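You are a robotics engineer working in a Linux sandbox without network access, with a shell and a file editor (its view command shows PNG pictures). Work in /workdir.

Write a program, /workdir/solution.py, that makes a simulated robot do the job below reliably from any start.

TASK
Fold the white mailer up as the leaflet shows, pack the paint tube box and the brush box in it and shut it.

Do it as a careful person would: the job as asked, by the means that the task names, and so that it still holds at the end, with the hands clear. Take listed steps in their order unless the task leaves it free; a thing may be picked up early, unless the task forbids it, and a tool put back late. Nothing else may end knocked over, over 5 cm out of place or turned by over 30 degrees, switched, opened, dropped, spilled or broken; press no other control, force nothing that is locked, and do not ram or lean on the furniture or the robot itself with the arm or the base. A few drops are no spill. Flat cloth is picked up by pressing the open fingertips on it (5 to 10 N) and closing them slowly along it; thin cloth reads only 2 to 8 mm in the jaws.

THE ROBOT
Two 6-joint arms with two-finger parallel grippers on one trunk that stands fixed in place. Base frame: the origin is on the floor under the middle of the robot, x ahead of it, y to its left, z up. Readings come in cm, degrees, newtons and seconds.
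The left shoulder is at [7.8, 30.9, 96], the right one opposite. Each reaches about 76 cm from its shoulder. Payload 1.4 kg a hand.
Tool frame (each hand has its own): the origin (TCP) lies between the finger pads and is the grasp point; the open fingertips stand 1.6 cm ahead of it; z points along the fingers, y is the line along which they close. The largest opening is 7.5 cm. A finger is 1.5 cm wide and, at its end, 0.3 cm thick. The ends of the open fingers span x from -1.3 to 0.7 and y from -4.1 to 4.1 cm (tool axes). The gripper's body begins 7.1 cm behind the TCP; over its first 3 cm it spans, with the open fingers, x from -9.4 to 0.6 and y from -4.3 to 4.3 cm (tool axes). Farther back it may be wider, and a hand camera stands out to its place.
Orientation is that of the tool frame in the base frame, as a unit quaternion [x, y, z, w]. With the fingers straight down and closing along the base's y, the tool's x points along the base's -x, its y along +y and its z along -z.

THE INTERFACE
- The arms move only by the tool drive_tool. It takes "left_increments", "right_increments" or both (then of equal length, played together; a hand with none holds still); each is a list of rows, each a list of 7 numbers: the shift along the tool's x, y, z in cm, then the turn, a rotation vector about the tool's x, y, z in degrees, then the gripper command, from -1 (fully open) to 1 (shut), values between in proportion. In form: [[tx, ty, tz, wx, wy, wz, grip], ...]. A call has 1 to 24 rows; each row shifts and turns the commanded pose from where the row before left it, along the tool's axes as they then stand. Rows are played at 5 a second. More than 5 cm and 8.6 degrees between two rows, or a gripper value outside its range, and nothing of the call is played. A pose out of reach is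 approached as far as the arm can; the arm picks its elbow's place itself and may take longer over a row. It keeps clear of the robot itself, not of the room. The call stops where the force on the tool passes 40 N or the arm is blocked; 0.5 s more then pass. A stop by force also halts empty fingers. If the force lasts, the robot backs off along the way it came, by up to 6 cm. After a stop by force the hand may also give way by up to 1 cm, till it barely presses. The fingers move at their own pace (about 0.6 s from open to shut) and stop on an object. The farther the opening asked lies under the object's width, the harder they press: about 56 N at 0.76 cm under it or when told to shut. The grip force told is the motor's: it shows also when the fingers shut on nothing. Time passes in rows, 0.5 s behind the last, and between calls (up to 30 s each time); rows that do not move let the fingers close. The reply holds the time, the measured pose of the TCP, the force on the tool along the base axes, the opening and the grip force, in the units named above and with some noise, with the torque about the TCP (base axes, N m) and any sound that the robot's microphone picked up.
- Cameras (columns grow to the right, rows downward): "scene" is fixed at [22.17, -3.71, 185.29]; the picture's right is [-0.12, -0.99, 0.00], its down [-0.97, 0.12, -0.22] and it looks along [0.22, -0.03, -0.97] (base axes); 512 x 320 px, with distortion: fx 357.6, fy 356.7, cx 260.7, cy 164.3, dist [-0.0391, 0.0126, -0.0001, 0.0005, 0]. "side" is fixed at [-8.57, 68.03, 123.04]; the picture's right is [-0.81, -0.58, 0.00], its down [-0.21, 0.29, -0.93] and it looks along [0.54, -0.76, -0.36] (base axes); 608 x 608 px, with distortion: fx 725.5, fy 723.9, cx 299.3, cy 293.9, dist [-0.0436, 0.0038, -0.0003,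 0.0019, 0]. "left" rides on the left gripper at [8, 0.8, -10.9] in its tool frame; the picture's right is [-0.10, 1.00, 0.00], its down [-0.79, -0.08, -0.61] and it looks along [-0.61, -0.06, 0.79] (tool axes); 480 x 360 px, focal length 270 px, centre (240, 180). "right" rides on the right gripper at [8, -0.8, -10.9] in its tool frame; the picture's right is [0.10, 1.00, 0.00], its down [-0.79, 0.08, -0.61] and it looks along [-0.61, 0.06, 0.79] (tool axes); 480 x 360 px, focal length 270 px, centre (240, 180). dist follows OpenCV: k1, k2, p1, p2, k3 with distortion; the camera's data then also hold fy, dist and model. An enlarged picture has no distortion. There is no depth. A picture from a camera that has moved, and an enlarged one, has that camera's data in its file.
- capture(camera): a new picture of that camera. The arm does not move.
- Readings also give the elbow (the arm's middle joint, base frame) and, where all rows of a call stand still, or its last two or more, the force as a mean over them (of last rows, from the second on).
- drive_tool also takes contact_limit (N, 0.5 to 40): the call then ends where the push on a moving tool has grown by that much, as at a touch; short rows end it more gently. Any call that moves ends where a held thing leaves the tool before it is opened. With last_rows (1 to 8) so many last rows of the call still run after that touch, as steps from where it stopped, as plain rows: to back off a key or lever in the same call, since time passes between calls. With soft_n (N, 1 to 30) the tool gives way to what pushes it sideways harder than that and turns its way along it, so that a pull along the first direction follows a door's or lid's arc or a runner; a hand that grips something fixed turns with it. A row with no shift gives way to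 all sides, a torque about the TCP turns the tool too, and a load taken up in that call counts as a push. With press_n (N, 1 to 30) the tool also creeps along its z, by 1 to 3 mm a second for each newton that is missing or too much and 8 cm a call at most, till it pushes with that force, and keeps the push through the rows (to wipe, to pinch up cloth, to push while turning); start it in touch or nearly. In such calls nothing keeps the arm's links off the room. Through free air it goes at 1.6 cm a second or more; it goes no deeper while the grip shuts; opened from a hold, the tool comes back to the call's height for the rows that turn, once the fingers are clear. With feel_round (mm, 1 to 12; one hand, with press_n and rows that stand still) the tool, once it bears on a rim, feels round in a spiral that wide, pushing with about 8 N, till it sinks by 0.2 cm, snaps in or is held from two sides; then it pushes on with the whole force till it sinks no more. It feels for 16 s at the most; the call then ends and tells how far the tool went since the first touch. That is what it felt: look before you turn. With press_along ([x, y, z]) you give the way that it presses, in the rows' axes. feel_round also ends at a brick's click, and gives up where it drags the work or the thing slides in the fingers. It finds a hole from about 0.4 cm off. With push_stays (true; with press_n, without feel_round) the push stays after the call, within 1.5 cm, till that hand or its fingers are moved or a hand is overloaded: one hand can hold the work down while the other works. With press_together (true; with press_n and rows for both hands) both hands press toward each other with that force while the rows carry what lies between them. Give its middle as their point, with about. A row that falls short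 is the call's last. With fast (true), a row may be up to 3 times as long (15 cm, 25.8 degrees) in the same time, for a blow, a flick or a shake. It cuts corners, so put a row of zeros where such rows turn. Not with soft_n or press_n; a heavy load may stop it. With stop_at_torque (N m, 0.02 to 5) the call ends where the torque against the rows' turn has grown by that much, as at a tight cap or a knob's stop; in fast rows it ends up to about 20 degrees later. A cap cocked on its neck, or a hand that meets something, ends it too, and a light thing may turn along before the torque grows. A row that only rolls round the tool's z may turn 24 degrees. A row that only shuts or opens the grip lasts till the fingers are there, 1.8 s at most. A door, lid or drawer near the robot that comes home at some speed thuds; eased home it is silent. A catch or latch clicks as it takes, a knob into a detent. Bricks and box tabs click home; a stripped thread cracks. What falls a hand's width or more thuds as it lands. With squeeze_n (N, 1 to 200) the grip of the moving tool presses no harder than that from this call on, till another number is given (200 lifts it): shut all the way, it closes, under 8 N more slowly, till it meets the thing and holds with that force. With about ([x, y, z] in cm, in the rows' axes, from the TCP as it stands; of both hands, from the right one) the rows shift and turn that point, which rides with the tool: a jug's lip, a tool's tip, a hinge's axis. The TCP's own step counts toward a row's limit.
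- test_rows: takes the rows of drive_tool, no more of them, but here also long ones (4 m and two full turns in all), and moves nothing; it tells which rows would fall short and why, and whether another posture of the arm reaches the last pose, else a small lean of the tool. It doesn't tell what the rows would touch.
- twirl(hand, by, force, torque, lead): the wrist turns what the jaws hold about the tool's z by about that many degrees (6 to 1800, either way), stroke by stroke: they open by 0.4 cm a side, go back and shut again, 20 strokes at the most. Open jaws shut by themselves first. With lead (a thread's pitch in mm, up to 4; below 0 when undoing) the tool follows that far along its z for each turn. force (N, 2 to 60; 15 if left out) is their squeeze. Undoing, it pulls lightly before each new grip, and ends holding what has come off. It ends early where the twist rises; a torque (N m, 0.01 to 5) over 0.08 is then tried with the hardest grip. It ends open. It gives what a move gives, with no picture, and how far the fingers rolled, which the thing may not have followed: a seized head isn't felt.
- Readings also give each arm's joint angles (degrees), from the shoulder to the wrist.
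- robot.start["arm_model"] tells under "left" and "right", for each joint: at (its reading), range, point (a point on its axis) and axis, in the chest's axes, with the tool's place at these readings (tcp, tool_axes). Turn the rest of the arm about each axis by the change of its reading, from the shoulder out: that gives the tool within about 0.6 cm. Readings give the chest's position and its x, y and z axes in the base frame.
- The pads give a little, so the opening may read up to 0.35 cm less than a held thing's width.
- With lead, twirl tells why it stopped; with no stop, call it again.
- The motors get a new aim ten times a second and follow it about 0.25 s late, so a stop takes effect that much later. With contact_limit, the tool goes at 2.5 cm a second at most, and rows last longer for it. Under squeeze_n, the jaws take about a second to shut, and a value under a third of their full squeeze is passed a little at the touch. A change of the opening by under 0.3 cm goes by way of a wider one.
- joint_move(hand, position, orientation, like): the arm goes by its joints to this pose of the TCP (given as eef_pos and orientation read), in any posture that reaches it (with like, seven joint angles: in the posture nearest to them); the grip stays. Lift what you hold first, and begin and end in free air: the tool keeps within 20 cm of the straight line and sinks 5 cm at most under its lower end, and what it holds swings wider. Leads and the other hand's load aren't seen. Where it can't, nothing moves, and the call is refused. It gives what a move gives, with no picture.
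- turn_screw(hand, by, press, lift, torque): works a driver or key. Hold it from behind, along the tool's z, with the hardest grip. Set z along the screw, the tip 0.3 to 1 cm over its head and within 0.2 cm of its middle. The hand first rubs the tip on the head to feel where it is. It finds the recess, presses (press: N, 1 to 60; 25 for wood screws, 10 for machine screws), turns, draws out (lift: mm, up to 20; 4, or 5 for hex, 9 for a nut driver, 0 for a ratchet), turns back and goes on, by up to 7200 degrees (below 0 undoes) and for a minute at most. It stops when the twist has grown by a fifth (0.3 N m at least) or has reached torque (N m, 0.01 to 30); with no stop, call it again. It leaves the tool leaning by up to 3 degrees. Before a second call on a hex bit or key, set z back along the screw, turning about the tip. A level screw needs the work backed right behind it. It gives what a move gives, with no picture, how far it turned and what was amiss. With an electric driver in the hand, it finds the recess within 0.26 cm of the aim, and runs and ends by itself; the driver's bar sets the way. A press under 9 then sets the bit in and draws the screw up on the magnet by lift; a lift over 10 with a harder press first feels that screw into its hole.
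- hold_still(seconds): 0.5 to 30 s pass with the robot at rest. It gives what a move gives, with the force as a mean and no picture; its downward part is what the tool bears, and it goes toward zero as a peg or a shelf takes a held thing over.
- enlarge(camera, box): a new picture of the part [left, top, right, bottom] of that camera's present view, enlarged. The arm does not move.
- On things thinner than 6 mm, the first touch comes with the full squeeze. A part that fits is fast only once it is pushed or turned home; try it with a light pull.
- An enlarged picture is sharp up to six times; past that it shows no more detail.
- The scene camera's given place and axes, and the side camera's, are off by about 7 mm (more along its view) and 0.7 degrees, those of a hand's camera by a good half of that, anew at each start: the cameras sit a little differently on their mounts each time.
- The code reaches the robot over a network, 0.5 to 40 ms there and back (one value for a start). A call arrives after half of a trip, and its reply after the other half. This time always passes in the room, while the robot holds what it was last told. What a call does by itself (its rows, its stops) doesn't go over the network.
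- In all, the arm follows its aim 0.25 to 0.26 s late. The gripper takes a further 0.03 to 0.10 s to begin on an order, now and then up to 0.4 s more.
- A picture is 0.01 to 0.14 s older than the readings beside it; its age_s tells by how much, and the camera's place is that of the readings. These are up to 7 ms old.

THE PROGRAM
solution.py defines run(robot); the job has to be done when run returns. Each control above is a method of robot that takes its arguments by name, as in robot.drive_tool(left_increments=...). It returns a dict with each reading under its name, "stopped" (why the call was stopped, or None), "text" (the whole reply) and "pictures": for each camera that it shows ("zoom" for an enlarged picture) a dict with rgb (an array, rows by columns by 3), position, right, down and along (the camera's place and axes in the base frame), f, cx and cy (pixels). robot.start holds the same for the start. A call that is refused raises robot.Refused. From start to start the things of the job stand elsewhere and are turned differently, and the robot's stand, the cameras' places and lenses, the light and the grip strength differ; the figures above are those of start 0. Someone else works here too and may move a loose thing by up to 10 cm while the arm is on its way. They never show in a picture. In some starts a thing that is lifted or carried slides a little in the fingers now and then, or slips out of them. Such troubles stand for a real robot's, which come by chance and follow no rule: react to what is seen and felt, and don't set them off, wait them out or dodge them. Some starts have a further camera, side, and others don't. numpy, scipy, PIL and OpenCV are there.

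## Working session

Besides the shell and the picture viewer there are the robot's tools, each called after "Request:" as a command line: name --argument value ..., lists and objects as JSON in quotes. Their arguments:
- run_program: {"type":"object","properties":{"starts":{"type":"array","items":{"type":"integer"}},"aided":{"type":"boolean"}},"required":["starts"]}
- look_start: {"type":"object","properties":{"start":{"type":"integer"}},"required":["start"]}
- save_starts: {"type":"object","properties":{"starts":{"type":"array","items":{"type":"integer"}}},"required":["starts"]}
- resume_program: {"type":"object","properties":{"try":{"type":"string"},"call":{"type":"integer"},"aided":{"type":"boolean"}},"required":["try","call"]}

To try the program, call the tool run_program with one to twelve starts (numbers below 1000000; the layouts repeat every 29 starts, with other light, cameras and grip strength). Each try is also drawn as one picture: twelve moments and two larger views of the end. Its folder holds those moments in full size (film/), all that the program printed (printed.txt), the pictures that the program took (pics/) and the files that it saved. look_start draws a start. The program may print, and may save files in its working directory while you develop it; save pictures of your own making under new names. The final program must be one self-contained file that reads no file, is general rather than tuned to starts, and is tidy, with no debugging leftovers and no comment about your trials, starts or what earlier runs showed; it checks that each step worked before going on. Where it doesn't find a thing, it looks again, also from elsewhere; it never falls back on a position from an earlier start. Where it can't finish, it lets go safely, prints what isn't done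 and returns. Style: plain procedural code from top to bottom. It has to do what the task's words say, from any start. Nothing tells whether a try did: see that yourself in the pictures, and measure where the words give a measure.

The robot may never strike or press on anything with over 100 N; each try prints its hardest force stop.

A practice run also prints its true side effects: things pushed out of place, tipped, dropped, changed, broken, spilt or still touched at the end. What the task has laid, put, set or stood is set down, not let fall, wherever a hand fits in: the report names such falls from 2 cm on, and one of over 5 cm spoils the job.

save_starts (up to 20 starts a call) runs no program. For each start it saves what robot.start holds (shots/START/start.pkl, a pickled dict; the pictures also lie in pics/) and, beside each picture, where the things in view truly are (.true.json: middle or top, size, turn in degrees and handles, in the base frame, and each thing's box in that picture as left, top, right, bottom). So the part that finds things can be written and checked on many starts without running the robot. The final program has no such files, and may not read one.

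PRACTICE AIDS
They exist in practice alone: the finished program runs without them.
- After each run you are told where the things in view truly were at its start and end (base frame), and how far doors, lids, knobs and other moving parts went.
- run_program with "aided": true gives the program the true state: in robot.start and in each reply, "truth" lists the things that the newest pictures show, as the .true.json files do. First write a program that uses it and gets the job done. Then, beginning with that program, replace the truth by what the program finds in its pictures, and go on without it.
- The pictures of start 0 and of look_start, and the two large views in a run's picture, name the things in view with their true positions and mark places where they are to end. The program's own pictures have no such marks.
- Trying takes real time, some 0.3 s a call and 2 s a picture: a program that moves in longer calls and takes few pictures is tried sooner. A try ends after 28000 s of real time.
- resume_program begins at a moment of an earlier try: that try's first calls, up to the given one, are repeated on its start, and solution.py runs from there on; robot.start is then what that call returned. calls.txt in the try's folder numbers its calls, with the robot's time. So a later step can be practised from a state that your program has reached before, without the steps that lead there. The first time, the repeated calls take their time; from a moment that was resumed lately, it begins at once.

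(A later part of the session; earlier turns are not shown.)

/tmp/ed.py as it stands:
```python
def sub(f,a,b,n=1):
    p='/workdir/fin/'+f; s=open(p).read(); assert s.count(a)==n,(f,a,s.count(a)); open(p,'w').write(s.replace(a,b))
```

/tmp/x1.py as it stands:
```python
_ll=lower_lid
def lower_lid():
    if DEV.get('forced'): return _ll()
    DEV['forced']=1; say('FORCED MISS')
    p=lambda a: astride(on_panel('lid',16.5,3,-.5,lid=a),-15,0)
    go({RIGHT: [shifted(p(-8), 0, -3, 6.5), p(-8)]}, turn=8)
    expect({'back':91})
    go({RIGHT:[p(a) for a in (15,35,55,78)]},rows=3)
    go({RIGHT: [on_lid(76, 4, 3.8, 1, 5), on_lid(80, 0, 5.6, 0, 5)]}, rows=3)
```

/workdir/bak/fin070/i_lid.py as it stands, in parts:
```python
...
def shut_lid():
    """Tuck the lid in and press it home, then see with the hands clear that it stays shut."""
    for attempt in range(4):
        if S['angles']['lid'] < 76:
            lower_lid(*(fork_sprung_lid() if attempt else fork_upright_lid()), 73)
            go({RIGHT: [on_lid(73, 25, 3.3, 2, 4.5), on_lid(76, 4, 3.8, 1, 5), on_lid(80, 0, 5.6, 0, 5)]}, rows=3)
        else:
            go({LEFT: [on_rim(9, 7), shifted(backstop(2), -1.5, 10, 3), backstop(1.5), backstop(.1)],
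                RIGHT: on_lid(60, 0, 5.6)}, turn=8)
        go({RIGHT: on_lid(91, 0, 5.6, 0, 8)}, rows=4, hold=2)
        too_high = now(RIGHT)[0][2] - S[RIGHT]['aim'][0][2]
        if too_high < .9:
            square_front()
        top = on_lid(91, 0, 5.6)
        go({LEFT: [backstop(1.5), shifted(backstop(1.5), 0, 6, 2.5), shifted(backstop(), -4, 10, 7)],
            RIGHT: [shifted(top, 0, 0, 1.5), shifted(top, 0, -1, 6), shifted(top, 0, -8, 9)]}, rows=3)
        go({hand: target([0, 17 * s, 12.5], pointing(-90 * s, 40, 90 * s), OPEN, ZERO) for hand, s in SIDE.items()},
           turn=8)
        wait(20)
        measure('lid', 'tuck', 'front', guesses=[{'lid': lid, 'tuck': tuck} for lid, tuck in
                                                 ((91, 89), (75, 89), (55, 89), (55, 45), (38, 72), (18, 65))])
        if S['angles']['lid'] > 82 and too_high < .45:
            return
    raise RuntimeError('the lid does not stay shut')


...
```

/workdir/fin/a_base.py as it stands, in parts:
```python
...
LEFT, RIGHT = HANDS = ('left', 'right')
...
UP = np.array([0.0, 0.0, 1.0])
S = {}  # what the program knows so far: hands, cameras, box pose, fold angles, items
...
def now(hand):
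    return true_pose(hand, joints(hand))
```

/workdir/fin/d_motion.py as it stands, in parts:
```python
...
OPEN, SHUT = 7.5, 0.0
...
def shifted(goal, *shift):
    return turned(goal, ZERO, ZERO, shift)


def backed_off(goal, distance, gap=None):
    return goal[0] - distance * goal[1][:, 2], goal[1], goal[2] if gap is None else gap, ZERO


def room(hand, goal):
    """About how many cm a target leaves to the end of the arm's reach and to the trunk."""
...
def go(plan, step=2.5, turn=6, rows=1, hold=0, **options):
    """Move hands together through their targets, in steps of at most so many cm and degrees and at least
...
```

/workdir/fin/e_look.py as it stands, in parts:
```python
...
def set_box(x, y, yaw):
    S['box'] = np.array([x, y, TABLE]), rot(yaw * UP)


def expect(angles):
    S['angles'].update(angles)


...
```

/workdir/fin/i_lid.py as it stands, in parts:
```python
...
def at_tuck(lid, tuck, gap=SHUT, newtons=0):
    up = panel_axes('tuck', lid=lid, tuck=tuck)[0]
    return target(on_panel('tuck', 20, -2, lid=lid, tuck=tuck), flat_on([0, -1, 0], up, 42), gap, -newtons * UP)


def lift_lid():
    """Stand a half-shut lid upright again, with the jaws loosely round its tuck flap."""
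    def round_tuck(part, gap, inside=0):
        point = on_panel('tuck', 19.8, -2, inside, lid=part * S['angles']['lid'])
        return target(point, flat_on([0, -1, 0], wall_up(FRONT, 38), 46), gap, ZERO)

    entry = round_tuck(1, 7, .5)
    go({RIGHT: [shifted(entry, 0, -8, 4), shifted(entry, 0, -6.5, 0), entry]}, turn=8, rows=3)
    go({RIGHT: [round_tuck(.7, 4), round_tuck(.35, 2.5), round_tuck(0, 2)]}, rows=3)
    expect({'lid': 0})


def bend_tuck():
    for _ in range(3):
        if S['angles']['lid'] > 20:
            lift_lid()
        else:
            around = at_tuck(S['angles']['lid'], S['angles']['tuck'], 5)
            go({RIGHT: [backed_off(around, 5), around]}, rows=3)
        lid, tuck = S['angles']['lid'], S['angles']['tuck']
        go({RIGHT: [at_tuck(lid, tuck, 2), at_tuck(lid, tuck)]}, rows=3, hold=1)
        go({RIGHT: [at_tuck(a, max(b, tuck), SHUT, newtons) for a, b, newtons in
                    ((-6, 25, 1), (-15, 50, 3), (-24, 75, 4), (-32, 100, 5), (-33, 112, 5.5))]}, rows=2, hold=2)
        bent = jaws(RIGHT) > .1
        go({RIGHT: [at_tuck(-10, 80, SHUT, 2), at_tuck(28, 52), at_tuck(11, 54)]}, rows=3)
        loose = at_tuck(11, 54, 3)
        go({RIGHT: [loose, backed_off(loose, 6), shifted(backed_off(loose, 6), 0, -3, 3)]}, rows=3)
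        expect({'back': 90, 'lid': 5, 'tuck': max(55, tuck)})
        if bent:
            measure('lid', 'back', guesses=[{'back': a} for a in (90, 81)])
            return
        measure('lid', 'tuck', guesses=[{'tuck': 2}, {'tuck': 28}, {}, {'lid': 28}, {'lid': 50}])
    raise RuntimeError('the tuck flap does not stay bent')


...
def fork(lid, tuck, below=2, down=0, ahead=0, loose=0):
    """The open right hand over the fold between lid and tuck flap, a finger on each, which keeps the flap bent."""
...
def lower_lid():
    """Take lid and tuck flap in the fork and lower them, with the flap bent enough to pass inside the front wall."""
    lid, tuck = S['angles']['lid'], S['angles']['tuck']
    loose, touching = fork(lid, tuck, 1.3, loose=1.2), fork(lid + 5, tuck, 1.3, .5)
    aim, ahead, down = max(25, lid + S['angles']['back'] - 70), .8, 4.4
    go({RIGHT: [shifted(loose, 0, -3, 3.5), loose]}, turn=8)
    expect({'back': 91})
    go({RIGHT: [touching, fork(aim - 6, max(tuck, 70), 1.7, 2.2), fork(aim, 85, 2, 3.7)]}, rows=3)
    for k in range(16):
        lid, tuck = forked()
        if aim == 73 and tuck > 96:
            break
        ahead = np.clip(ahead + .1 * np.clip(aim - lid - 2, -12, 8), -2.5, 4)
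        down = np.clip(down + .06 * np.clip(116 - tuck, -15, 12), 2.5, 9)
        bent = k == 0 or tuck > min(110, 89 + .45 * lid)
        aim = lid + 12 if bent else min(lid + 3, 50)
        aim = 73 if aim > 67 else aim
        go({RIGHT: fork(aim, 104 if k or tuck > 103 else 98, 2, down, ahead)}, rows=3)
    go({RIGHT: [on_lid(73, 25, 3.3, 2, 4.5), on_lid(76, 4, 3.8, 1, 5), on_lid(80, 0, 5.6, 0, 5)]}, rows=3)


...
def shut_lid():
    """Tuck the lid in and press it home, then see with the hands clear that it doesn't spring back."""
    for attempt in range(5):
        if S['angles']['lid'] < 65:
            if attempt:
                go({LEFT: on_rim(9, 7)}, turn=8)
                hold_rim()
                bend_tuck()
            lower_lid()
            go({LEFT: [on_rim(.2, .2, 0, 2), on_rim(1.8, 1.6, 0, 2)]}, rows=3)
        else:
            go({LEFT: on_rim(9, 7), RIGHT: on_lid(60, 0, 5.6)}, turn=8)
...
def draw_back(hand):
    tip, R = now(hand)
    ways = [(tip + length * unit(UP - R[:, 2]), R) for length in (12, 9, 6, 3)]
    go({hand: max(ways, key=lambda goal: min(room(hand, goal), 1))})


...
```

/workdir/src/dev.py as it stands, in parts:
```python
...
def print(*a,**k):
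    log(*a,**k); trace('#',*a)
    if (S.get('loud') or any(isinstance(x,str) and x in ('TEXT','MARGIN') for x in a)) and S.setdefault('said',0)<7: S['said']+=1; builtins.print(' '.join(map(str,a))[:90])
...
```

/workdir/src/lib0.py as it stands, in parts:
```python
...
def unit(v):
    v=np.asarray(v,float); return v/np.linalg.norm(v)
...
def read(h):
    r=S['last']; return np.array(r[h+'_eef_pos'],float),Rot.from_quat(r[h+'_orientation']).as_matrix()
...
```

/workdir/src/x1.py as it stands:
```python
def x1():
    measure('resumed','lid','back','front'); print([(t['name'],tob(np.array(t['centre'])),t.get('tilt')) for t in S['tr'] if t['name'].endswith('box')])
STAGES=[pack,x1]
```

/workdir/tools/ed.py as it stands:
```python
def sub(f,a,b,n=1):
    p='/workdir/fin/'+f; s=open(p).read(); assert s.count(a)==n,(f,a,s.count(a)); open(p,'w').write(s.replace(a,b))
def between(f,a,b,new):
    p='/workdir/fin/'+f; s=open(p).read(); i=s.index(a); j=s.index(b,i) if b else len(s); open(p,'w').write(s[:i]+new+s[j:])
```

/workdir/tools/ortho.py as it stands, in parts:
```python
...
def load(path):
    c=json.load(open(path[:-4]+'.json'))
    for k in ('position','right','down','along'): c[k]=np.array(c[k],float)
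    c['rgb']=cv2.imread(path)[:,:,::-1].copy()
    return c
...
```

```bash
cd /workdir; export OMP_NUM_THREADS=1; cat > /tmp/e4.py <<'E'
exec(open('/workdir/tools/ed.py').read())
sub('i_lid.py',"""    expect({'lid': 0})
""","""    expect({'lid': 0, 'tuck': 52})
""",1)
sub('i_lid.py',"""        go({RIGHT: [at_tuck(a, max(b, tuck), SHUT, newtons) for a, b, newtons in
                    ((-6, 25, 1), (-15, 50, 3), (-24, 75, 4), (-32, 100, 5), (-33, 112, 5.5))]}, rows=2, hold=2)
""","""        expect({'back': 85})
        go({RIGHT: [at_tuck(a, max(b, tuck), SHUT, newtons) for a, b, newtons in
                    ((-6, 25, 1), (-15, 50, 3), (-24, 75, 4), (-33, 100, 5), (-41, 121, 5.5))]}, rows=2, hold=3)
""",1)
sub('i_lid.py',"""at_tuck(28, 52), at_tuck(11, 54)]}, rows=3)
        loose = at_tuck(11, 54, 3)""","""at_tuck(27, 53), at_tuck(9, 59)]}, rows=3)
        loose = at_tuck(9, 59, 3)""",1)
sub('i_lid.py',"at_tuck(-10, 80, SHUT, 2)","at_tuck(-12, 86, SHUT, 2)",1)
sub('i_lid.py',"expect({'back': 90, 'lid': 5, 'tuck': max(55, tuck)})","expect({'lid': 3, 'tuck': 64})",1)
sub('i_lid.py',"guesses=[{'back': a} for a in (90, 81)])\n            return","guesses=[{'back': a} for a in (87, 81)])\n            return",1)
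sub('i_lid.py',"fork(aim - 6, max(tuck, 70), 1.7, 2.2), fork(aim, 85, 2, 3.7)","fork(aim - 6, 76, 1.7, 2.2), fork(aim, 90, 2, 3.7)",1)
sub('i_lid.py',"""    tip, R = now(hand)
    ways = [(tip + length * unit(UP - R[:, 2]), R) for length in (12, 9, 6, 3)]
    go({hand: max(ways, key=lambda goal: min(room(hand, goal), 1))})
""","""    for way in (-now(hand)[1][:, 2], UP):
        tip, R = now(hand)
        goals = [(tip + length * way, R) for length in (7, 5, 3, 1)]
        go({hand: max(goals, key=lambda goal: min(room(hand, goal), 1))})
""",1)
sub('i_lid.py',"for attempt in range(5):\n        if S['angles']['lid'] < 65","for attempt in range(4):\n        if S['angles']['lid'] < 65",1)
E
python3 /tmp/e4.py; python3 tools/dry2.py 49,8,-21 28,5,-18; awk 'length>120' fin/[a-i]*.py
cat > /tmp/p2b.py <<'E'
import pickle,sys,glob,numpy as np
exec(''.join(open(f).read() for f in sorted(glob.glob('fin/[a-i]_*.py'))))
np.set_printoptions(precision=1,suppress=True,linewidth=200)
S.update(pickle.load(open(glob.glob('runs/078_start130/d*fold_tuck17.pkl')[0],'rb'))['S'])
for h in HANDS: S[h]['errors']=np.zeros(12)
for b in ((39.3,6,-11),(38,6,-16),(40.5,5.5,-5)):
    set_box(*b); S['angles'].update(back=85)
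    print(b,np.array([room(RIGHT,g) for g in (at_tuck(-41,121),at_tuck(27,53),backed_off(at_tuck(9,59),6),shifted(backed_off(at_tuck(9,59),6),0,-3,3),fork(0,64,1.3,loose=1.2))]))
E
python3 /tmp/p2b.py
sed -i "s/if DEV.get('forced'): return _ll()/if DEV.get('forced') or round(S['robot'].start['left_eef_pos'][0]*100)%2: return _ll()/" /tmp/x1.py; python3 mk2.py extra=/tmp/x1.py
```

```text
(49.0, 8.0, -21.0) first holder r
(28.0, 5.0, -18.0) first holder l 
    0.2 draw_back:4 l joint [6, 22, 73, 87, 70, -95]
(39.3, 6, -11) [5.2 4.4 5.9 7.7 8.9]
(38, 6, -16) [5.  2.5 4.3 6.5 9.7]
(40.5, 5.5, -5) [5.4 3.9 7.9 7.4 6. ]
```

Request:
run_program --starts '[145,147,148,149,151,155,161,163,189]' --aided true

```text
start 145: the program ran to its end; ended at 623 s after 373 calls; force stops 0; side effects: none; picture: runs/082_start145/film.png
truly, at the start (base frame, cm): white mailer middle [41.1, -4.9, 74.1], turned -91.0 degrees; paint tube box middle [55.9, -25.3, 76.0], turned -133.0 degrees; white mailer inside top [41.5, -4.9, 74.3], turned -91.0 degrees; brush box middle [56.6, 11.4, 75.5], turned -61.0 degrees; sponge middle [60.0, 76.0, 92.6]; measuring jug middle [72.0, 60.0, 98.2], turned 100.0 degrees; white mailer right inner wall middle [40.9, -21.2, 74.1], turned to 0.0 degrees (shut 90.0, open 0.0); top sink unit drawer middle [64.7, 73.1, 78.7], slid to 0.0 (shut 0.0, open 47.5); white mailer left inner wall middle [41.3, 11.4, 74.1], turned to -0.0 degrees (shut 90.0, open 0.0); white mailer right wall top middle [40.9, -18.5, 74.1], turned to -0.0 degrees (shut 90.0, open 0.0); white mailer left wall top middle [41.2, 8.7, 74.1], turned to -0.0 degrees (shut 90.0, open 0.0)
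truly, at the end (base frame, cm): white mailer middle [39.4, 5.4, 74.1], turned -96.0 degrees; paint tube box middle [37.5, 5.7, 76.3], turned -96.0 degrees; white mailer inside top [39.8, 5.4, 74.3], turned -96.0 degrees; brush box middle [41.1, 5.4, 75.8], turned -97.0 degrees; white mailer right wall top middle [38.6, -2.5, 79.1], turned to 79.1 degrees (shut 90.0, open 0.0); white mailer left wall top middle [40.2, 13.4, 79.1], turned to 85.0 degrees (shut 90.0, open 0.0); white mailer right outer wall middle [38.6, -2.9, 76.6], turned to 89.5 degrees (shut 90.0, open 0.0); white mailer left outer wall middle [40.3, 13.7, 76.6], turned to 89.4 degrees (shut 90.0, open 0.0); white mailer right inner wall middle [38.6, -2.2, 76.8], turned to 99.9 degrees (shut 90.0, open 0.0); white mailer right lid wing middle [39.0, -1.7, 77.1], turned to 92.9 degrees (shut 90.0, open 0.0); white mailer left lid wing middle [40.4, 12.5, 77.1], turned to 93.5 degrees (shut 90.0, open 0.0); white mailer left inner wall middle [40.2, 13.0, 76.7], turned to 94.1 degrees (shut 90.0, open 0.0); white mailer left back ear middle [42.8, 13.1, 76.5], turned to 89.3 degrees (shut 90.0, open 0.0); white mailer left front ear middle [37.8, 13.7, 76.4], turned to 89.3 degrees (shut 90.0, open 0.0); white mailer right back ear middle [41.2, -2.8, 76.5], turned to 89.3 degrees (shut 90.0, open 0.0); white mailer lid middle [39.6, 5.4, 78.8], turned to 93.9 degrees (shut 90.0, open 0.0)
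truly, parts that move: white mailer right inner wall turns from 90 (shut) to 0 (open) degrees: 0 at the start, 0 to 112.7 on the way, 99.9 at the end; top sink unit drawer slides from 0 (shut) to 475 (open) mm: 0 at the start, 0 to 0 on the way, 0 at the end; white mailer left inner wall turns from 90 (shut) to 0 (open) degrees: -0 at the start, -0 to 113.7 on the way, 94.1 at the end; white mailer right wall top turns from 90 (shut) to 0 (open) degrees: -0 at the start, -0 to 88.5 on the way, 79.1 at the end; white mailer left wall top turns from 90 (shut) to 0 (open) degrees: -0 at the start, -0 to 89.8 on the way, 85 at the end; white mailer right front ear turns from 90 (shut) to 0 (open) degrees: -0 at the start, -1 to 172 on the way, 89.3 at the end; white mailer right outer wall turns from 90 (shut) to 0 (open) degrees: -0 at the start, -2.8 to 91.1 on the way, 89.5 at the end; white mailer front wall turns from 90 (shut) to 0 (open) degrees: 0 at the start, 0 to 141.9 on the way, 91.5 at the end
FORCED MISS
The mailer is folded, packed and shut.

start 147: the program ran to its end; ended at 614 s after 363 calls; force stops 0; side effects: none; picture: runs/082_start147/film.png
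truly, at the start (base frame, cm): white mailer middle [48.6, 7.9, 74.1], turned -111.0 degrees; paint tube box middle [59.6, -8.8, 76.0], turned -159.0 degrees; white mailer inside top [48.9, 7.8, 74.3], turned -111.0 degrees; brush box middle [48.8, 35.7, 75.5], turned -42.0 degrees; white mailer left front ear middle [45.8, 19.5, 74.1], turned to -0.0 degrees (shut 90.0, open 0.0); white mailer front wall middle [42.2, 10.3, 74.1], turned to 0.0 degrees (shut 90.0, open 0.0); white mailer left outer wall middle [52.4, 18.0, 74.1], turned to -0.0 degrees (shut 90.0, open 0.0); white mailer left wall top middle [53.4, 20.6, 74.1], turned to -0.0 degrees (shut 90.0, open 0.0); white mailer left inner wall middle [54.3, 23.2, 74.1], turned to 0.0 degrees (shut 90.0, open 0.0); white mailer right front ear middle [38.8, 1.1, 74.1], turned to -0.0 degrees (shut 90.0, open 0.0); white mailer left back ear middle [58.3, 14.8, 74.1], turned to 0.0 degrees (shut 90.0, open 0.0); white mailer right outer wall middle [44.7, -2.2, 74.1], turned to -0.0 degrees (shut 90.0, open 0.0); white mailer back wall middle [55.0, 5.5, 74.1], turned to -0.0 degrees (shut 90.0, open 0.0); white mailer right wall top middle [43.8, -4.8, 74.1], turned to -0.0 degrees (shut 90.0, open 0.0); white mailer right inner wall middle [42.8, -7.3, 74.1], turned to -0.0 degrees (shut 90.0, open 0.0); white mailer right back ear middle [51.3, -3.6, 74.1], turned to 0.0 degrees (shut 90.0, open 0.0)
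truly, at the end (base frame, cm): white mailer middle [41.3, 6.0, 74.1], turned -94.0 degrees; paint tube box middle [40.1, 6.0, 76.3], turned -93.0 degrees; white mailer inside top [41.7, 6.0, 74.3], turned -94.0 degrees; brush box middle [43.3, 5.6, 75.8], turned -93.0 degrees; white mailer right wall top middle [40.7, -2.0, 79.1], turned to 78.8 degrees (shut 90.0, open 0.0); white mailer left wall top middle [41.8, 14.0, 79.1], turned to 89.3 degrees (shut 90.0, open 0.0); white mailer left outer wall middle [41.8, 14.3, 76.6], turned to 89.4 degrees (shut 90.0, open 0.0); white mailer right outer wall middle [40.7, -2.3, 76.6], turned to 89.5 degrees (shut 90.0, open 0.0); white mailer left lid wing middle [42.0, 13.1, 77.1], turned to 92.8 degrees (shut 90.0, open 0.0); white mailer right inner wall middle [40.7, -1.6, 76.8], turned to 100.2 degrees (shut 90.0, open 0.0); white mailer right lid wing middle [41.1, -1.1, 77.1], turned to 93.4 degrees (shut 90.0, open 0.0); white mailer left inner wall middle [41.8, 13.6, 76.7], turned to 89.8 degrees (shut 90.0, open 0.0); white mailer left front ear middle [39.3, 14.2, 76.4], turned to 89.3 degrees (shut 90.0, open 0.0); white mailer left back ear middle [44.4, 13.8, 76.5], turned to 89.3 degrees (shut 90.0, open 0.0); white mailer right back ear middle [43.3, -2.2, 76.5], turned to 89.3 degrees (shut 90.0, open 0.0); white mailer lid middle [41.5, 6.0, 78.8], turned to 93.8 degrees (shut 90.0, open 0.0)
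truly, parts that move: white mailer left front ear turns from 90 (shut) to 0 (open) degrees: -0 at the start, -9.6 to 172 on the way, 89.3 at the end; white mailer front wall turns from 90 (shut) to 0 (open) degrees: 0 at the start, 0 to 141.1 on the way, 91.4 at the end; white mailer left outer wall turns from 90 (shut) to 0 (open) degrees: -0 at the start, -0 to 90.6 on the way, 89.4 at the end; white mailer left wall top turns from 90 (shut) to 0 (open) degrees: -0 at the start, -0 to 94 on the way, 89.3 at the end; white mailer left inner wall turns from 90 (shut) to 0 (open) degrees: 0 at the start, 0 to 114.1 on the way, 89.8 at the end; white mailer right front ear turns from 90 (shut) to 0 (open) degrees: -0 at the start, -0.9 to 172 on the way, 89.3 at the end; white mailer left back ear turns from 90 (shut) to 0 (open) degrees: 0 at the start, -10.9 to 172 on the way, 89.3 at the end; white mailer right outer wall turns from 90 (shut) to 0 (open) degrees: -0 at the start, -0.7 to 90.6 on the way, 89.5 at the end
FORCED MISS
The mailer is folded, packed and shut.

start 148: the program ran to its end; ended at 630 s after 369 calls; force stops 0; side effects: none; picture: runs/082_start148/film.png
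truly, at the start (base frame, cm): white mailer middle [46.5, 9.5, 74.1], turned -102.0 degrees; paint tube box middle [61.1, -14.5, 76.0], turned -175.0 degrees; white mailer inside top [46.9, 9.4, 74.3], turned -102.0 degrees; brush box middle [62.3, 25.2, 75.5], turned -14.0 degrees; white mailer front wall middle [39.8, 10.9, 74.1], turned to 0.0 degrees (shut 90.0, open 0.0); white mailer left front ear middle [42.0, 20.5, 74.1], turned to -0.0 degrees (shut 90.0, open 0.0); white mailer right front ear middle [37.9, 1.2, 74.1], turned to -0.0 degrees (shut 90.0, open 0.0); white mailer left outer wall middle [48.7, 20.0, 74.1], turned to -0.0 degrees (shut 90.0, open 0.0); white mailer left wall top middle [49.3, 22.8, 74.1], turned to -0.0 degrees (shut 90.0, open 0.0); white mailer left inner wall middle [49.9, 25.4, 74.1], turned to -0.0 degrees (shut 90.0, open 0.0); white mailer right outer wall middle [44.3, -1.1, 74.1], turned to -0.0 degrees (shut 90.0, open 0.0); white mailer right wall top middle [43.7, -3.8, 74.1], turned to -0.0 degrees (shut 90.0, open 0.0); white mailer left back ear middle [55.1, 17.7, 74.1], turned to 0.0 degrees (shut 90.0, open 0.0); white mailer back wall middle [53.2, 8.0, 74.1], turned to -0.0 degrees (shut 90.0, open 0.0); white mailer right inner wall middle [43.1, -6.5, 74.1], turned to 0.0 degrees (shut 90.0, open 0.0); white mailer right back ear middle [51.0, -1.6, 74.1], turned to 0.0 degrees (shut 90.0, open 0.0)
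truly, at the end (base frame, cm): white mailer middle [39.1, 5.4, 74.1], turned -94.0 degrees; paint tube box middle [37.8, 5.6, 76.3], turned -94.0 degrees; white mailer inside top [39.5, 5.4, 74.3], turned -94.0 degrees; brush box middle [41.0, 5.4, 75.8], turned -95.0 degrees; white mailer left wall top middle [39.6, 13.4, 79.1], turned to 83.4 degrees (shut 90.0, open 0.0); white mailer right wall top middle [38.5, -2.6, 79.1], turned to 80.1 degrees (shut 90.0, open 0.0); white mailer left outer wall middle [39.7, 13.7, 76.6], turned to 89.4 degrees (shut 90.0, open 0.0); white mailer left lid wing middle [39.9, 12.4, 77.1], turned to 93.8 degrees (shut 90.0, open 0.0); white mailer left inner wall middle [39.6, 13.0, 76.8], turned to 95.7 degrees (shut 90.0, open 0.0); white mailer right outer wall middle [38.4, -2.9, 76.6], turned to 89.5 degrees (shut 90.0, open 0.0); white mailer right lid wing middle [38.8, -1.7, 77.1], turned to 93.0 degrees (shut 90.0, open 0.0); white mailer right inner wall middle [38.5, -2.2, 76.8], turned to 98.9 degrees (shut 90.0, open 0.0); white mailer left back ear middle [42.2, 13.2, 76.5], turned to 89.3 degrees (shut 90.0, open 0.0); white mailer left front ear middle [37.2, 13.6, 76.4], turned to 89.3 degrees (shut 90.0, open 0.0); white mailer right front ear middle [36.0, -2.4, 76.4], turned to 89.3 degrees (shut 90.0, open 0.0); white mailer right back ear middle [41.0, -2.8, 76.5], turned to 89.3 degrees (shut 90.0, open 0.0)
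truly, parts that move: white mailer front wall turns from 90 (shut) to 0 (open) degrees: 0 at the start, 0 to 147.9 on the way, 91.5 at the end; white mailer left front ear turns from 90 (shut) to 0 (open) degrees: -0 at the start, -26.9 to 172 on the way, 89.3 at the end; white mailer right front ear turns from 90 (shut) to 0 (open) degrees: -0 at the start, -11.8 to 172.1 on the way, 89.3 at the end; white mailer left outer wall turns from 90 (shut) to 0 (open) degrees: -0 at the start, -0 to 90.9 on the way, 89.4 at the end; white mailer left wall top turns from 90 (shut) to 0 (open) degrees: -0 at the start, -0 to 94 on the way, 83.4 at the end; white mailer left inner wall turns from 90 (shut) to 0 (open) degrees: -0 at the start, -0 to 116.6 on the way, 95.7 at the end; white mailer right outer wall turns from 90 (shut) to 0 (open) degrees: -0 at the start, -0.7 to 90.3 on the way, 89.5 at the end; white mailer right wall top turns from 90 (shut) to 0 (open) degrees: -0 at the start, -0 to 95.2 on the way, 80.1 at the end
FORCED MISS
The mailer is folded, packed and shut.

start 149: the program ran to its end; ended at 652 s after 383 calls; force stops 0; side effects: none; picture: runs/082_start149/film.png
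truly, at the start (base frame, cm): white mailer middle [32.0, 8.4, 74.1], turned -80.0 degrees; paint tube box middle [50.8, -8.7, 76.0], turned -134.0 degrees; white mailer inside top [32.4, 8.5, 74.3], turned -80.0 degrees; brush box middle [40.5, 28.4, 75.5], turned -17.0 degrees; white mailer left inner wall middle [29.1, 24.5, 74.1], turned to -0.0 degrees (shut 90.0, open 0.0); white mailer left wall top middle [29.6, 21.8, 74.1], turned to -0.0 degrees (shut 90.0, open 0.0); white mailer left outer wall middle [30.1, 19.1, 74.1], turned to -0.0 degrees (shut 90.0, open 0.0); white mailer left back ear middle [36.8, 19.3, 74.1], turned to 0.0 degrees (shut 90.0, open 0.0); white mailer left front ear middle [23.7, 17.0, 74.1], turned to -0.0 degrees (shut 90.0, open 0.0); white mailer left lid wing middle [43.8, 19.6, 74.1], turned to 0.0 degrees (shut 90.0, open 0.0); white mailer back wall middle [38.7, 9.6, 74.1], turned to -0.0 degrees (shut 90.0, open 0.0); white mailer front wall middle [25.2, 7.3, 74.1], turned to 0.0 degrees (shut 90.0, open 0.0); white mailer lid middle [45.3, 10.8, 74.1], turned to -0.0 degrees (shut 90.0, open 0.0); white mailer tuck flap middle [51.5, 11.9, 74.1], turned to -0.0 degrees (shut 90.0, open 0.0); white mailer right back ear middle [40.3, -0.1, 74.1], turned to 0.0 degrees (shut 90.0, open 0.0); white mailer right front ear middle [27.1, -2.4, 74.1], turned to -0.0 degrees (shut 90.0, open 0.0)
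truly, at the end (base frame, cm): white mailer middle [39.2, 5.9, 74.1], turned -97.0 degrees; paint tube box middle [37.8, 6.0, 76.3], turned -98.0 degrees; white mailer inside top [39.6, 5.9, 74.3], turned -97.0 degrees; brush box middle [40.7, 5.9, 75.8], turned -98.0 degrees; white mailer left wall top middle [40.2, 13.9, 79.1], turned to 86.3 degrees (shut 90.0, open 0.0); white mailer right wall top middle [38.1, -2.0, 79.1], turned to 81.1 degrees (shut 90.0, open 0.0); white mailer left outer wall middle [40.3, 14.2, 76.6], turned to 89.4 degrees (shut 90.0, open 0.0); white mailer right outer wall middle [38.1, -2.4, 76.6], turned to 89.5 degrees (shut 90.0, open 0.0); white mailer left lid wing middle [40.4, 12.9, 77.1], turned to 93.5 degrees (shut 90.0, open 0.0); white mailer right lid wing middle [38.6, -1.2, 77.1], turned to 93.5 degrees (shut 90.0, open 0.0); white mailer left inner wall middle [40.2, 13.5, 76.7], turned to 92.8 degrees (shut 90.0, open 0.0); white mailer right inner wall middle [38.2, -1.7, 76.8], turned to 98.0 degrees (shut 90.0, open 0.0); white mailer right front ear middle [35.7, -1.7, 76.4], turned to 89.3 degrees (shut 90.0, open 0.0); white mailer left back ear middle [42.8, 13.5, 76.5], turned to 89.3 degrees (shut 90.0, open 0.0); white mailer left front ear middle [37.7, 14.2, 76.4], turned to 89.3 degrees (shut 90.0, open 0.0); white mailer right back ear middle [40.7, -2.4, 76.5], turned to 89.3 degrees (shut 90.0, open 0.0)
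truly, parts that move: white mailer left inner wall turns from 90 (shut) to 0 (open) degrees: -0 at the start, -0 to 115.1 on the way, 92.8 at the end; white mailer left wall top turns from 90 (shut) to 0 (open) degrees: -0 at the start, -0 to 95.4 on the way, 86.3 at the end; white mailer left outer wall turns from 90 (shut) to 0 (open) degrees: -0 at the start, -0 to 90.5 on the way, 89.4 at the end; white mailer left back ear turns from 90 (shut) to 0 (open) degrees: 0 at the start, -10.8 to 172 on the way, 89.3 at the end; white mailer left front ear turns from 90 (shut) to 0 (open) degrees: -0 at the start, -11.7 to 172.1 on the way, 89.3 at the end; white mailer left lid wing turns from 90 (shut) to 0 (open) degrees: 0 at the start, -0.5 to 172 on the way, 93.5 at the end; white mailer back wall turns from 90 (shut) to 0 (open) degrees: -0 at the start, -0.1 to 141.4 on the way, 89.3 at the end; white mailer front wall turns from 90 (shut) to 0 (open) degrees: 0 at the start, 0 to 142.1 on the way, 91.5 at the end
FORCED MISS
The mailer is folded, packed and shut.

start 151: the program ran to its end; ended at 527 s after 339 calls; force stops 0; side effects: none; picture: runs/082_start151/film.png
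truly, at the start (base frame, cm): white mailer middle [45.8, -4.6, 74.1], turned -67.0 degrees; paint tube box middle [63.4, -13.4, 76.0], turned -169.0 degrees; white mailer inside top [46.1, -4.4, 74.3], turned -67.0 degrees; brush box middle [42.8, 20.2, 75.5], turned -27.0 degrees; white mailer left inner wall middle [39.3, 10.4, 74.1], turned to -0.0 degrees (shut 90.0, open 0.0); white mailer left wall top middle [40.4, 7.9, 74.1], turned to -0.0 degrees (shut 90.0, open 0.0); white mailer left outer wall middle [41.5, 5.4, 74.1], turned to -0.0 degrees (shut 90.0, open 0.0); white mailer left front ear middle [35.7, 1.8, 74.1], turned to -0.0 degrees (shut 90.0, open 0.0); white mailer left back ear middle [48.0, 7.1, 74.1], turned to 0.0 degrees (shut 90.0, open 0.0); white mailer front wall middle [39.5, -7.3, 74.1], turned to 0.0 degrees (shut 90.0, open 0.0); white mailer right front ear middle [43.5, -16.3, 74.1], turned to -0.0 degrees (shut 90.0, open 0.0); white mailer left lid wing middle [54.7, 9.0, 74.1], turned to 0.0 degrees (shut 90.0, open 0.0); white mailer right outer wall middle [50.0, -14.5, 74.1], turned to -0.0 degrees (shut 90.0, open 0.0); white mailer right wall top middle [51.1, -17.0, 74.1], turned to -0.0 degrees (shut 90.0, open 0.0); white mailer back wall middle [52.1, -1.8, 74.1], turned to -0.0 degrees (shut 90.0, open 0.0); white mailer right inner wall middle [52.2, -19.5, 74.1], turned to 0.0 degrees (shut 90.0, open 0.0)
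truly, at the end (base frame, cm): white mailer middle [39.5, 6.4, 74.1], turned -97.0 degrees; paint tube box middle [38.2, 6.1, 76.3], turned -97.0 degrees; white mailer inside top [39.9, 6.4, 74.3], turned -97.0 degrees; brush box middle [41.4, 6.0, 75.8], turned -97.0 degrees; white mailer right wall top middle [38.5, -1.5, 79.1], turned to 82.0 degrees (shut 90.0, open 0.0); white mailer left wall top middle [40.5, 14.4, 79.1], turned to 84.0 degrees (shut 90.0, open 0.0); white mailer right outer wall middle [38.4, -1.8, 76.6], turned to 89.5 degrees (shut 90.0, open 0.0); white mailer right lid wing middle [38.8, -0.6, 77.1], turned to 92.8 degrees (shut 90.0, open 0.0); white mailer right inner wall middle [38.5, -1.1, 76.8], turned to 97.1 degrees (shut 90.0, open 0.0); white mailer right front ear middle [36.0, -1.2, 76.4], turned to 89.3 degrees (shut 90.0, open 0.0); white mailer left outer wall middle [40.5, 14.7, 76.6], turned to 89.4 degrees (shut 90.0, open 0.0); white mailer left lid wing middle [40.5, 13.5, 77.1], turned to 93.3 degrees (shut 90.0, open 0.0); white mailer left inner wall middle [40.4, 14.0, 76.7], turned to 95.1 degrees (shut 90.0, open 0.0); white mailer right back ear middle [41.0, -1.8, 76.4], turned to 89.3 degrees (shut 90.0, open 0.0); white mailer left back ear middle [43.0, 14.1, 76.4], turned to 89.3 degrees (shut 90.0, open 0.0); white mailer left front ear middle [38.0, 14.7, 76.4], turned to 89.3 degrees (shut 90.0, open 0.0)
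truly, parts that move: white mailer left inner wall turns from 90 (shut) to 0 (open) degrees: -0 at the start, -0 to 110.2 on the way, 95.1 at the end; white mailer left wall top turns from 90 (shut) to 0 (open) degrees: -0 at the start, -0 to 97 on the way, 84 at the end; white mailer left outer wall turns from 90 (shut) to 0 (open) degrees: -0 at the start, -0 to 90.5 on the way, 89.4 at the end; white mailer left front ear turns from 90 (shut) to 0 (open) degrees: -0 at the start, -9.3 to 172 on the way, 89.3 at the end; white mailer left back ear turns from 90 (shut) to 0 (open) degrees: 0 at the start, -10.5 to 172 on the way, 89.3 at the end; white mailer front wall turns from 90 (shut) to 0 (open) degrees: 0 at the start, 0 to 146.5 on the way, 90.1 at the end; white mailer right front ear turns from 90 (shut) to 0 (open) degrees: -0 at the start, -23 to 172 on the way, 89.3 at the end; white mailer left lid wing turns from 90 (shut) to 0 (open) degrees: 0 at the start, -1.5 to 172 on the way, 93.3 at the end
The mailer is folded, packed and shut.

start 155: the program ran to its end; ended at 535 s after 335 calls; force stops 0; side effects: none; picture: runs/082_start155/film.png
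truly, at the start (base frame, cm): white mailer middle [37.7, -2.8, 74.1], turned -89.0 degrees; paint tube box middle [50.1, -22.7, 76.0], turned -153.0 degrees; white mailer inside top [38.1, -2.8, 74.3], turned -89.0 degrees; brush box middle [56.2, 17.6, 75.5], turned -46.0 degrees; white mailer right inner wall middle [37.9, -19.1, 74.1], turned to 0.0 degrees (shut 90.0, open 0.0); white mailer left inner wall middle [37.6, 13.5, 74.1], turned to -0.0 degrees (shut 90.0, open 0.0); white mailer right wall top middle [37.8, -16.4, 74.1], turned to -0.0 degrees (shut 90.0, open 0.0); white mailer left wall top middle [37.6, 10.8, 74.1], turned to -0.0 degrees (shut 90.0, open 0.0); measuring jug middle [67.0, 65.0, 98.2], turned 100.0 degrees
truly, at the end (base frame, cm): white mailer middle [38.7, 6.8, 74.1], turned -97.0 degrees; paint tube box middle [37.1, 7.0, 76.3], turned -97.0 degrees; white mailer inside top [39.1, 6.8, 74.3], turned -97.0 degrees; brush box middle [40.6, 6.3, 75.8], turned -97.0 degrees; white mailer right wall top middle [37.7, -1.2, 79.1], turned to 79.3 degrees (shut 90.0, open 0.0); white mailer left wall top middle [39.6, 14.8, 79.0], turned to 91.7 degrees (shut 90.0, open 0.0); white mailer left outer wall middle [39.7, 15.1, 76.6], turned to 89.4 degrees (shut 90.0, open 0.0); white mailer right outer wall middle [37.7, -1.5, 76.6], turned to 89.5 degrees (shut 90.0, open 0.0); white mailer left lid wing middle [39.7, 13.8, 77.1], turned to 93.4 degrees (shut 90.0, open 0.0); white mailer right inner wall middle [37.8, -0.8, 76.8], turned to 99.7 degrees (shut 90.0, open 0.0); white mailer right lid wing middle [38.0, -0.1, 77.1], turned to 98.6 degrees (shut 90.0, open 0.0); white mailer right front ear middle [35.2, -0.8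, 76.5], turned to 89.3 degrees (shut 90.0, open 0.0); white mailer left inner wall middle [39.6, 14.4, 76.7], turned to 87.5 degrees (shut 90.0, open 0.0); white mailer left front ear middle [37.1, 15.1, 76.5], turned to 89.4 degrees (shut 90.0, open 0.0); white mailer left back ear middle [42.1, 14.5, 76.4], turned to 89.3 degrees (shut 90.0, open 0.0); white mailer right back ear middle [40.2, -1.4, 76.4], turned to 89.3 degrees (shut 90.0, open 0.0)
truly, parts that move: white mailer right inner wall turns from 90 (shut) to 0 (open) degrees: 0 at the start, 0 to 109 on the way, 99.7 at the end; white mailer left inner wall turns from 90 (shut) to 0 (open) degrees: -0 at the start, -0 to 112.7 on the way, 87.5 at the end; white mailer right wall top turns from 90 (shut) to 0 (open) degrees: -0 at the start, -0 to 97.9 on the way, 79.3 at the end; white mailer left wall top turns from 90 (shut) to 0 (open) degrees: -0 at the start, -0 to 96.7 on the way, 91.7 at the end; white mailer right front ear turns from 90 (shut) to 0 (open) degrees: -0 at the start, -0.9 to 172 on the way, 89.3 at the end; white mailer right outer wall turns from 90 (shut) to 0 (open) degrees: -0 at the start, -3.3 to 90.4 on the way, 89.5 at the end; white mailer left front ear turns from 90 (shut) to 0 (open) degrees: -0 at the start, -14 to 172 on the way, 89.4 at the end; white mailer left outer wall turns from 90 (shut) to 0 (open) degrees: -0 at the start, -0 to 90.6 on the way, 89.4 at the end
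The mailer is folded, packed and shut.

start 161: the program ran to its end; ended at 520 s after 329 calls; force stops 1, the hardest at 40 N; side effects: none; picture: runs/082_start161/film.png
truly, at the start (base frame, cm): white mailer middle [46.7, 13.9, 74.1], turned -108.0 degrees; paint tube box middle [63.0, -9.7, 76.0], turned -144.0 degrees; white mailer inside top [47.1, 13.8, 74.3], turned -108.0 degrees; brush box middle [63.8, 34.2, 75.5], turned 6.0 degrees; white mailer right inner wall middle [41.6, -1.6, 74.1], turned to 0.0 degrees (shut 90.0, open 0.0); white mailer right wall top middle [42.5, 1.0, 74.1], turned to -0.0 degrees (shut 90.0, open 0.0); white mailer right front ear middle [37.3, 6.6, 74.1], turned to -0.0 degrees (shut 90.0, open 0.0); white mailer front wall middle [40.2, 16.0, 74.1], turned to 0.0 degrees (shut 90.0, open 0.0); white mailer left front ear middle [43.4, 25.3, 74.1], turned to -0.0 degrees (shut 90.0, open 0.0); white mailer right outer wall middle [43.3, 3.6, 74.1], turned to -0.0 degrees (shut 90.0, open 0.0); white mailer right back ear middle [50.0, 2.4, 74.1], turned to 0.0 degrees (shut 90.0, open 0.0); white mailer left outer wall middle [50.1, 24.1, 74.1], turned to -0.0 degrees (shut 90.0, open 0.0); white mailer left wall top middle [50.9, 26.8, 74.1], turned to -0.0 degrees (shut 90.0, open 0.0); white mailer left inner wall middle [51.8, 29.4, 74.1], turned to -0.0 degrees (shut 90.0, open 0.0); white mailer right lid wing middle [56.8, 1.2, 74.1], turned to 0.0 degrees (shut 90.0, open 0.0); white mailer left back ear middle [56.1, 21.2, 74.1], turned to 0.0 degrees (shut 90.0, open 0.0)
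truly, at the end (base frame, cm): white mailer middle [38.8, 6.3, 74.1], turned -97.0 degrees; paint tube box middle [37.4, 6.5, 76.3], turned -98.0 degrees; white mailer inside top [39.2, 6.3, 74.3], turned -97.0 degrees; brush box middle [41.0, 5.7, 75.8], turned -96.0 degrees; white mailer right wall top middle [37.8, -1.6, 79.1], turned to 79.2 degrees (shut 90.0, open 0.0); white mailer left wall top middle [39.9, 14.3, 79.1], turned to 81.2 degrees (shut 90.0, open 0.0); white mailer right outer wall middle [37.8, -1.9, 76.6], turned to 89.5 degrees (shut 90.0, open 0.0); white mailer right inner wall middle [37.9, -1.2, 76.8], turned to 99.8 degrees (shut 90.0, open 0.0); white mailer right lid wing middle [38.1, -0.7, 77.1], turned to 93.8 degrees (shut 90.0, open 0.0); white mailer right front ear middle [35.2, -1.3, 76.5], turned to 89.3 degrees (shut 90.0, open 0.0); white mailer left outer wall middle [39.9, 14.6, 76.6], turned to 89.5 degrees (shut 90.0, open 0.0); white mailer left lid wing middle [39.9, 13.4, 77.1], turned to 92.7 degrees (shut 90.0, open 0.0); white mailer left inner wall middle [39.8, 13.9, 76.8], turned to 97.9 degrees (shut 90.0, open 0.0); white mailer right back ear middle [40.3, -1.9, 76.4], turned to 89.3 degrees (shut 90.0, open 0.0); white mailer left front ear middle [37.3, 14.6, 76.5], turned to 89.3 degrees (shut 90.0, open 0.0); white mailer left back ear middle [42.3, 14.0, 76.4], turned to 89.3 degrees (shut 90.0, open 0.0)
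truly, parts that move: white mailer right inner wall turns from 90 (shut) to 0 (open) degrees: 0 at the start, 0 to 109.9 on the way, 99.8 at the end; white mailer right wall top turns from 90 (shut) to 0 (open) degrees: -0 at the start, -0 to 91.5 on the way, 79.2 at the end; white mailer right front ear turns from 90 (shut) to 0 (open) degrees: -0 at the start, -0.9 to 172 on the way, 89.3 at the end; white mailer front wall turns from 90 (shut) to 0 (open) degrees: 0 at the start, 0 to 140.4 on the way, 88.3 at the end; white mailer left front ear turns from 90 (shut) to 0 (open) degrees: -0 at the start, -8 to 172 on the way, 89.3 at the end; white mailer right outer wall turns from 90 (shut) to 0 (open) degrees: -0 at the start, -1.8 to 90.8 on the way, 89.5 at the end; white mailer right back ear turns from 90 (shut) to 0 (open) degrees: 0 at the start, -11.5 to 172 on the way, 89.3 at the end; white mailer left outer wall turns from 90 (shut) to 0 (open) degrees: -0 at the start, -0 to 90.5 on the way, 89.5 at the end
43 scoop:25 TEXT ['stopped in row 7 (right hand): the force on the tool passed its limit a
The mailer is folded, packed and shut.

start 163: the program ran to its end; ended at 536 s after 341 calls; force stops 0; side effects: none; picture: runs/082_start163/film.png
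truly, at the start (base frame, cm): white mailer middle [33.4, 14.0, 74.1], turned -117.0 degrees; paint tube box middle [56.4, -4.9, 76.0], turned -140.0 degrees; white mailer inside top [33.8, 13.8, 74.3], turned -117.0 degrees; brush box middle [54.0, 27.9, 75.5], turned -34.0 degrees; white mailer left front ear middle [32.0, 25.8, 74.1], turned to -0.0 degrees (shut 90.0, open 0.0); white mailer left wall top middle [39.7, 26.1, 74.1], turned to -0.0 degrees (shut 90.0, open 0.0); white mailer left inner wall middle [40.9, 28.5, 74.1], turned to -0.0 degrees (shut 90.0, open 0.0); white mailer left outer wall middle [38.4, 23.6, 74.1], turned to -0.0 degrees (shut 90.0, open 0.0); white mailer front wall middle [27.4, 17.1, 74.1], turned to 0.0 degrees (shut 90.0, open 0.0); white mailer left back ear middle [43.9, 19.7, 74.1], turned to 0.0 degrees (shut 90.0, open 0.0); white mailer back wall middle [39.5, 10.8, 74.1], turned to -0.0 degrees (shut 90.0, open 0.0); white mailer left lid wing middle [49.6, 15.7, 74.1], turned to 0.0 degrees (shut 90.0, open 0.0); white mailer right front ear middle [23.0, 8.3, 74.1], turned to -0.0 degrees (shut 90.0, open 0.0); white mailer lid middle [45.5, 7.8, 74.1], turned to -0.0 degrees (shut 90.0, open 0.0); white mailer right outer wall middle [28.5, 4.4, 74.1], turned to -0.0 degrees (shut 90.0, open 0.0); white mailer right back ear middle [34.9, 2.2, 74.1], turned to 0.0 degrees (shut 90.0, open 0.0)
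truly, at the end (base frame, cm): white mailer middle [39.3, 6.1, 74.1], turned -99.0 degrees; paint tube box middle [38.3, 6.8, 76.3], turned -101.0 degrees; white mailer inside top [39.7, 6.0, 74.3], turned -99.0 degrees; brush box middle [41.1, 5.9, 75.8], turned -101.0 degrees; white mailer left wall top middle [40.6, 14.0, 79.0], turned to 91.4 degrees (shut 90.0, open 0.0); white mailer right wall top middle [38.0, -1.8, 79.1], turned to 84.0 degrees (shut 90.0, open 0.0); white mailer left outer wall middle [40.7, 14.3, 76.6], turned to 89.4 degrees (shut 90.0, open 0.0); white mailer left lid wing middle [40.7, 13.1, 77.1], turned to 93.3 degrees (shut 90.0, open 0.0); white mailer right outer wall middle [37.9, -2.1, 76.6], turned to 89.4 degrees (shut 90.0, open 0.0); white mailer right lid wing middle [38.4, -1.0, 77.1], turned to 93.3 degrees (shut 90.0, open 0.0); white mailer left inner wall middle [40.6, 13.6, 76.7], turned to 87.8 degrees (shut 90.0, open 0.0); white mailer right inner wall middle [38.1, -1.4, 76.7], turned to 95.1 degrees (shut 90.0, open 0.0); white mailer right front ear middle [35.5, -1.4, 76.4], turned to 89.3 degrees (shut 90.0, open 0.0); white mailer left front ear middle [38.1, 14.4, 76.4], turned to 89.3 degrees (shut 90.0, open 0.0); white mailer left back ear middle [43.1, 13.6, 76.5], turned to 89.3 degrees (shut 90.0, open 0.0); white mailer right back ear middle [40.5, -2.2, 76.5], turned to 89.3 degrees (shut 90.0, open 0.0)
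truly, parts that move: white mailer left front ear turns from 90 (shut) to 0 (open) degrees: -0 at the start, -1 to 172.1 on the way, 89.3 at the end; white mailer left wall top turns from 90 (shut) to 0 (open) degrees: -0 at the start, -0 to 95 on the way, 91.4 at the end; white mailer left inner wall turns from 90 (shut) to 0 (open) degrees: -0 at the start, -0 to 109.3 on the way, 87.8 at the end; white mailer left outer wall turns from 90 (shut) to 0 (open) degrees: -0 at the start, -3.5 to 90.7 on the way, 89.4 at the end; white mailer front wall turns from 90 (shut) to 0 (open) degrees: 0 at the start, 0 to 140.5 on the way, 90.8 at the end; white mailer left back ear turns from 90 (shut) to 0 (open) degrees: 0 at the start, -11.1 to 172.1 on the way, 89.3 at the end; white mailer back wall turns from 90 (shut) to 0 (open) degrees: -0 at the start, -0 to 141.5 on the way, 89.4 at the end; white mailer left lid wing turns from 90 (shut) to 0 (open) degrees: 0 at the start, 0 to 172 on the way, 93.3 at the end
The mailer is folded, packed and shut.

start 189: the program ran to its end; ended at 518 s after 329 calls; force stops 0; side effects: none; picture: runs/082_start189/film.png
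truly, at the start (base frame, cm): white mailer middle [49.0, 3.8, 74.1], turned -89.0 degrees; paint tube box middle [65.3, -13.3, 76.0], turned -121.0 degrees; white mailer inside top [49.4, 3.8, 74.3], turned -89.0 degrees; brush box middle [56.9, 25.9, 75.5], turned -45.0 degrees; white mailer right front ear middle [42.5, -6.1, 74.1], turned to -0.0 degrees (shut 90.0, open 0.0); white mailer right inner wall middle [49.2, -12.5, 74.1], turned to 0.0 degrees (shut 90.0, open 0.0); white mailer right wall top middle [49.2, -9.8, 74.1], turned to -0.0 degrees (shut 90.0, open 0.0); white mailer right outer wall middle [49.2, -7.0, 74.1], turned to -0.0 degrees (shut 90.0, open 0.0); white mailer front wall middle [42.2, 3.7, 74.1], turned to 0.0 degrees (shut 90.0, open 0.0); white mailer right back ear middle [55.8, -6.0, 74.1], turned to 0.0 degrees (shut 90.0, open 0.0); white mailer left front ear middle [42.2, 13.5, 74.1], turned to -0.0 degrees (shut 90.0, open 0.0); white mailer back wall middle [55.9, 3.9, 74.1], turned to -0.0 degrees (shut 90.0, open 0.0); white mailer left outer wall middle [48.9, 14.6, 74.1], turned to -0.0 degrees (shut 90.0, open 0.0); white mailer right lid wing middle [62.7, -5.0, 74.1], turned to 0.0 degrees (shut 90.0, open 0.0); white mailer left wall top middle [48.9, 17.4, 74.1], turned to -0.0 degrees (shut 90.0, open 0.0); white mailer lid middle [62.6, 3.9, 74.1], turned to -0.0 degrees (shut 90.0, open 0.0)
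truly, at the end (base frame, cm): white mailer middle [39.2, 6.2, 74.1], turned -99.0 degrees; paint tube box middle [37.7, 6.3, 76.3], turned -99.0 degrees; white mailer inside top [39.6, 6.1, 74.3], turned -99.0 degrees; brush box middle [41.0, 5.9, 75.8], turned -100.0 degrees; white mailer right wall top middle [37.9, -1.7, 79.1], turned to 82.9 degrees (shut 90.0, open 0.0); white mailer left wall top middle [40.4, 14.1, 79.1], turned to 86.6 degrees (shut 90.0, open 0.0); white mailer right outer wall middle [37.9, -2.1, 76.6], turned to 89.4 degrees (shut 90.0, open 0.0); white mailer right lid wing middle [38.2, -0.9, 77.1], turned to 92.2 degrees (shut 90.0, open 0.0); white mailer right inner wall middle [38.0, -1.4, 76.8], turned to 96.2 degrees (shut 90.0, open 0.0); white mailer left outer wall middle [40.4, 14.4, 76.6], turned to 89.4 degrees (shut 90.0, open 0.0); white mailer left lid wing middle [40.4, 13.2, 77.1], turned to 93.5 degrees (shut 90.0, open 0.0); white mailer left inner wall middle [40.3, 13.7, 76.7], turned to 92.5 degrees (shut 90.0, open 0.0); white mailer right back ear middle [40.4, -2.1, 76.4], turned to 89.3 degrees (shut 90.0, open 0.0); white mailer left back ear middle [42.8, 13.7, 76.4], turned to 89.3 degrees (shut 90.0, open 0.0); white mailer left front ear middle [37.8, 14.5, 76.5], turned to 89.4 degrees (shut 90.0, open 0.0); white mailer lid middle [39.2, 6.2, 78.8], turned to 92.0 degrees (shut 90.0, open 0.0)
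truly, parts that move: white mailer right front ear turns from 90 (shut) to 0 (open) degrees: -0 at the start, -16.9 to 172 on the way, 89.3 at the end; white mailer right inner wall turns from 90 (shut) to 0 (open) degrees: 0 at the start, 0 to 113.5 on the way, 96.2 at the end; white mailer right wall top turns from 90 (shut) to 0 (open) degrees: -0 at the start, -0 to 92.6 on the way, 82.9 at the end; white mailer right outer wall turns from 90 (shut) to 0 (open) degrees: -0 at the start, -0 to 90.4 on the way, 89.4 at the end; white mailer front wall turns from 90 (shut) to 0 (open) degrees: 0 at the start, 0 to 144.2 on the way, 89.3 at the end; white mailer right back ear turns from 90 (shut) to 0 (open) degrees: 0 at the start, -1.2 to 172 on the way, 89.3 at the end; white mailer left front ear turns from 90 (shut) to 0 (open) degrees: -0 at the start, -5.1 to 172 on the way, 89.4 at the end; white mailer back wall turns from 90 (shut) to 0 (open) degrees: -0 at the start, -0.1 to 141.1 on the way, 91.1 at the end
The mailer is folded, packed and shut.
```

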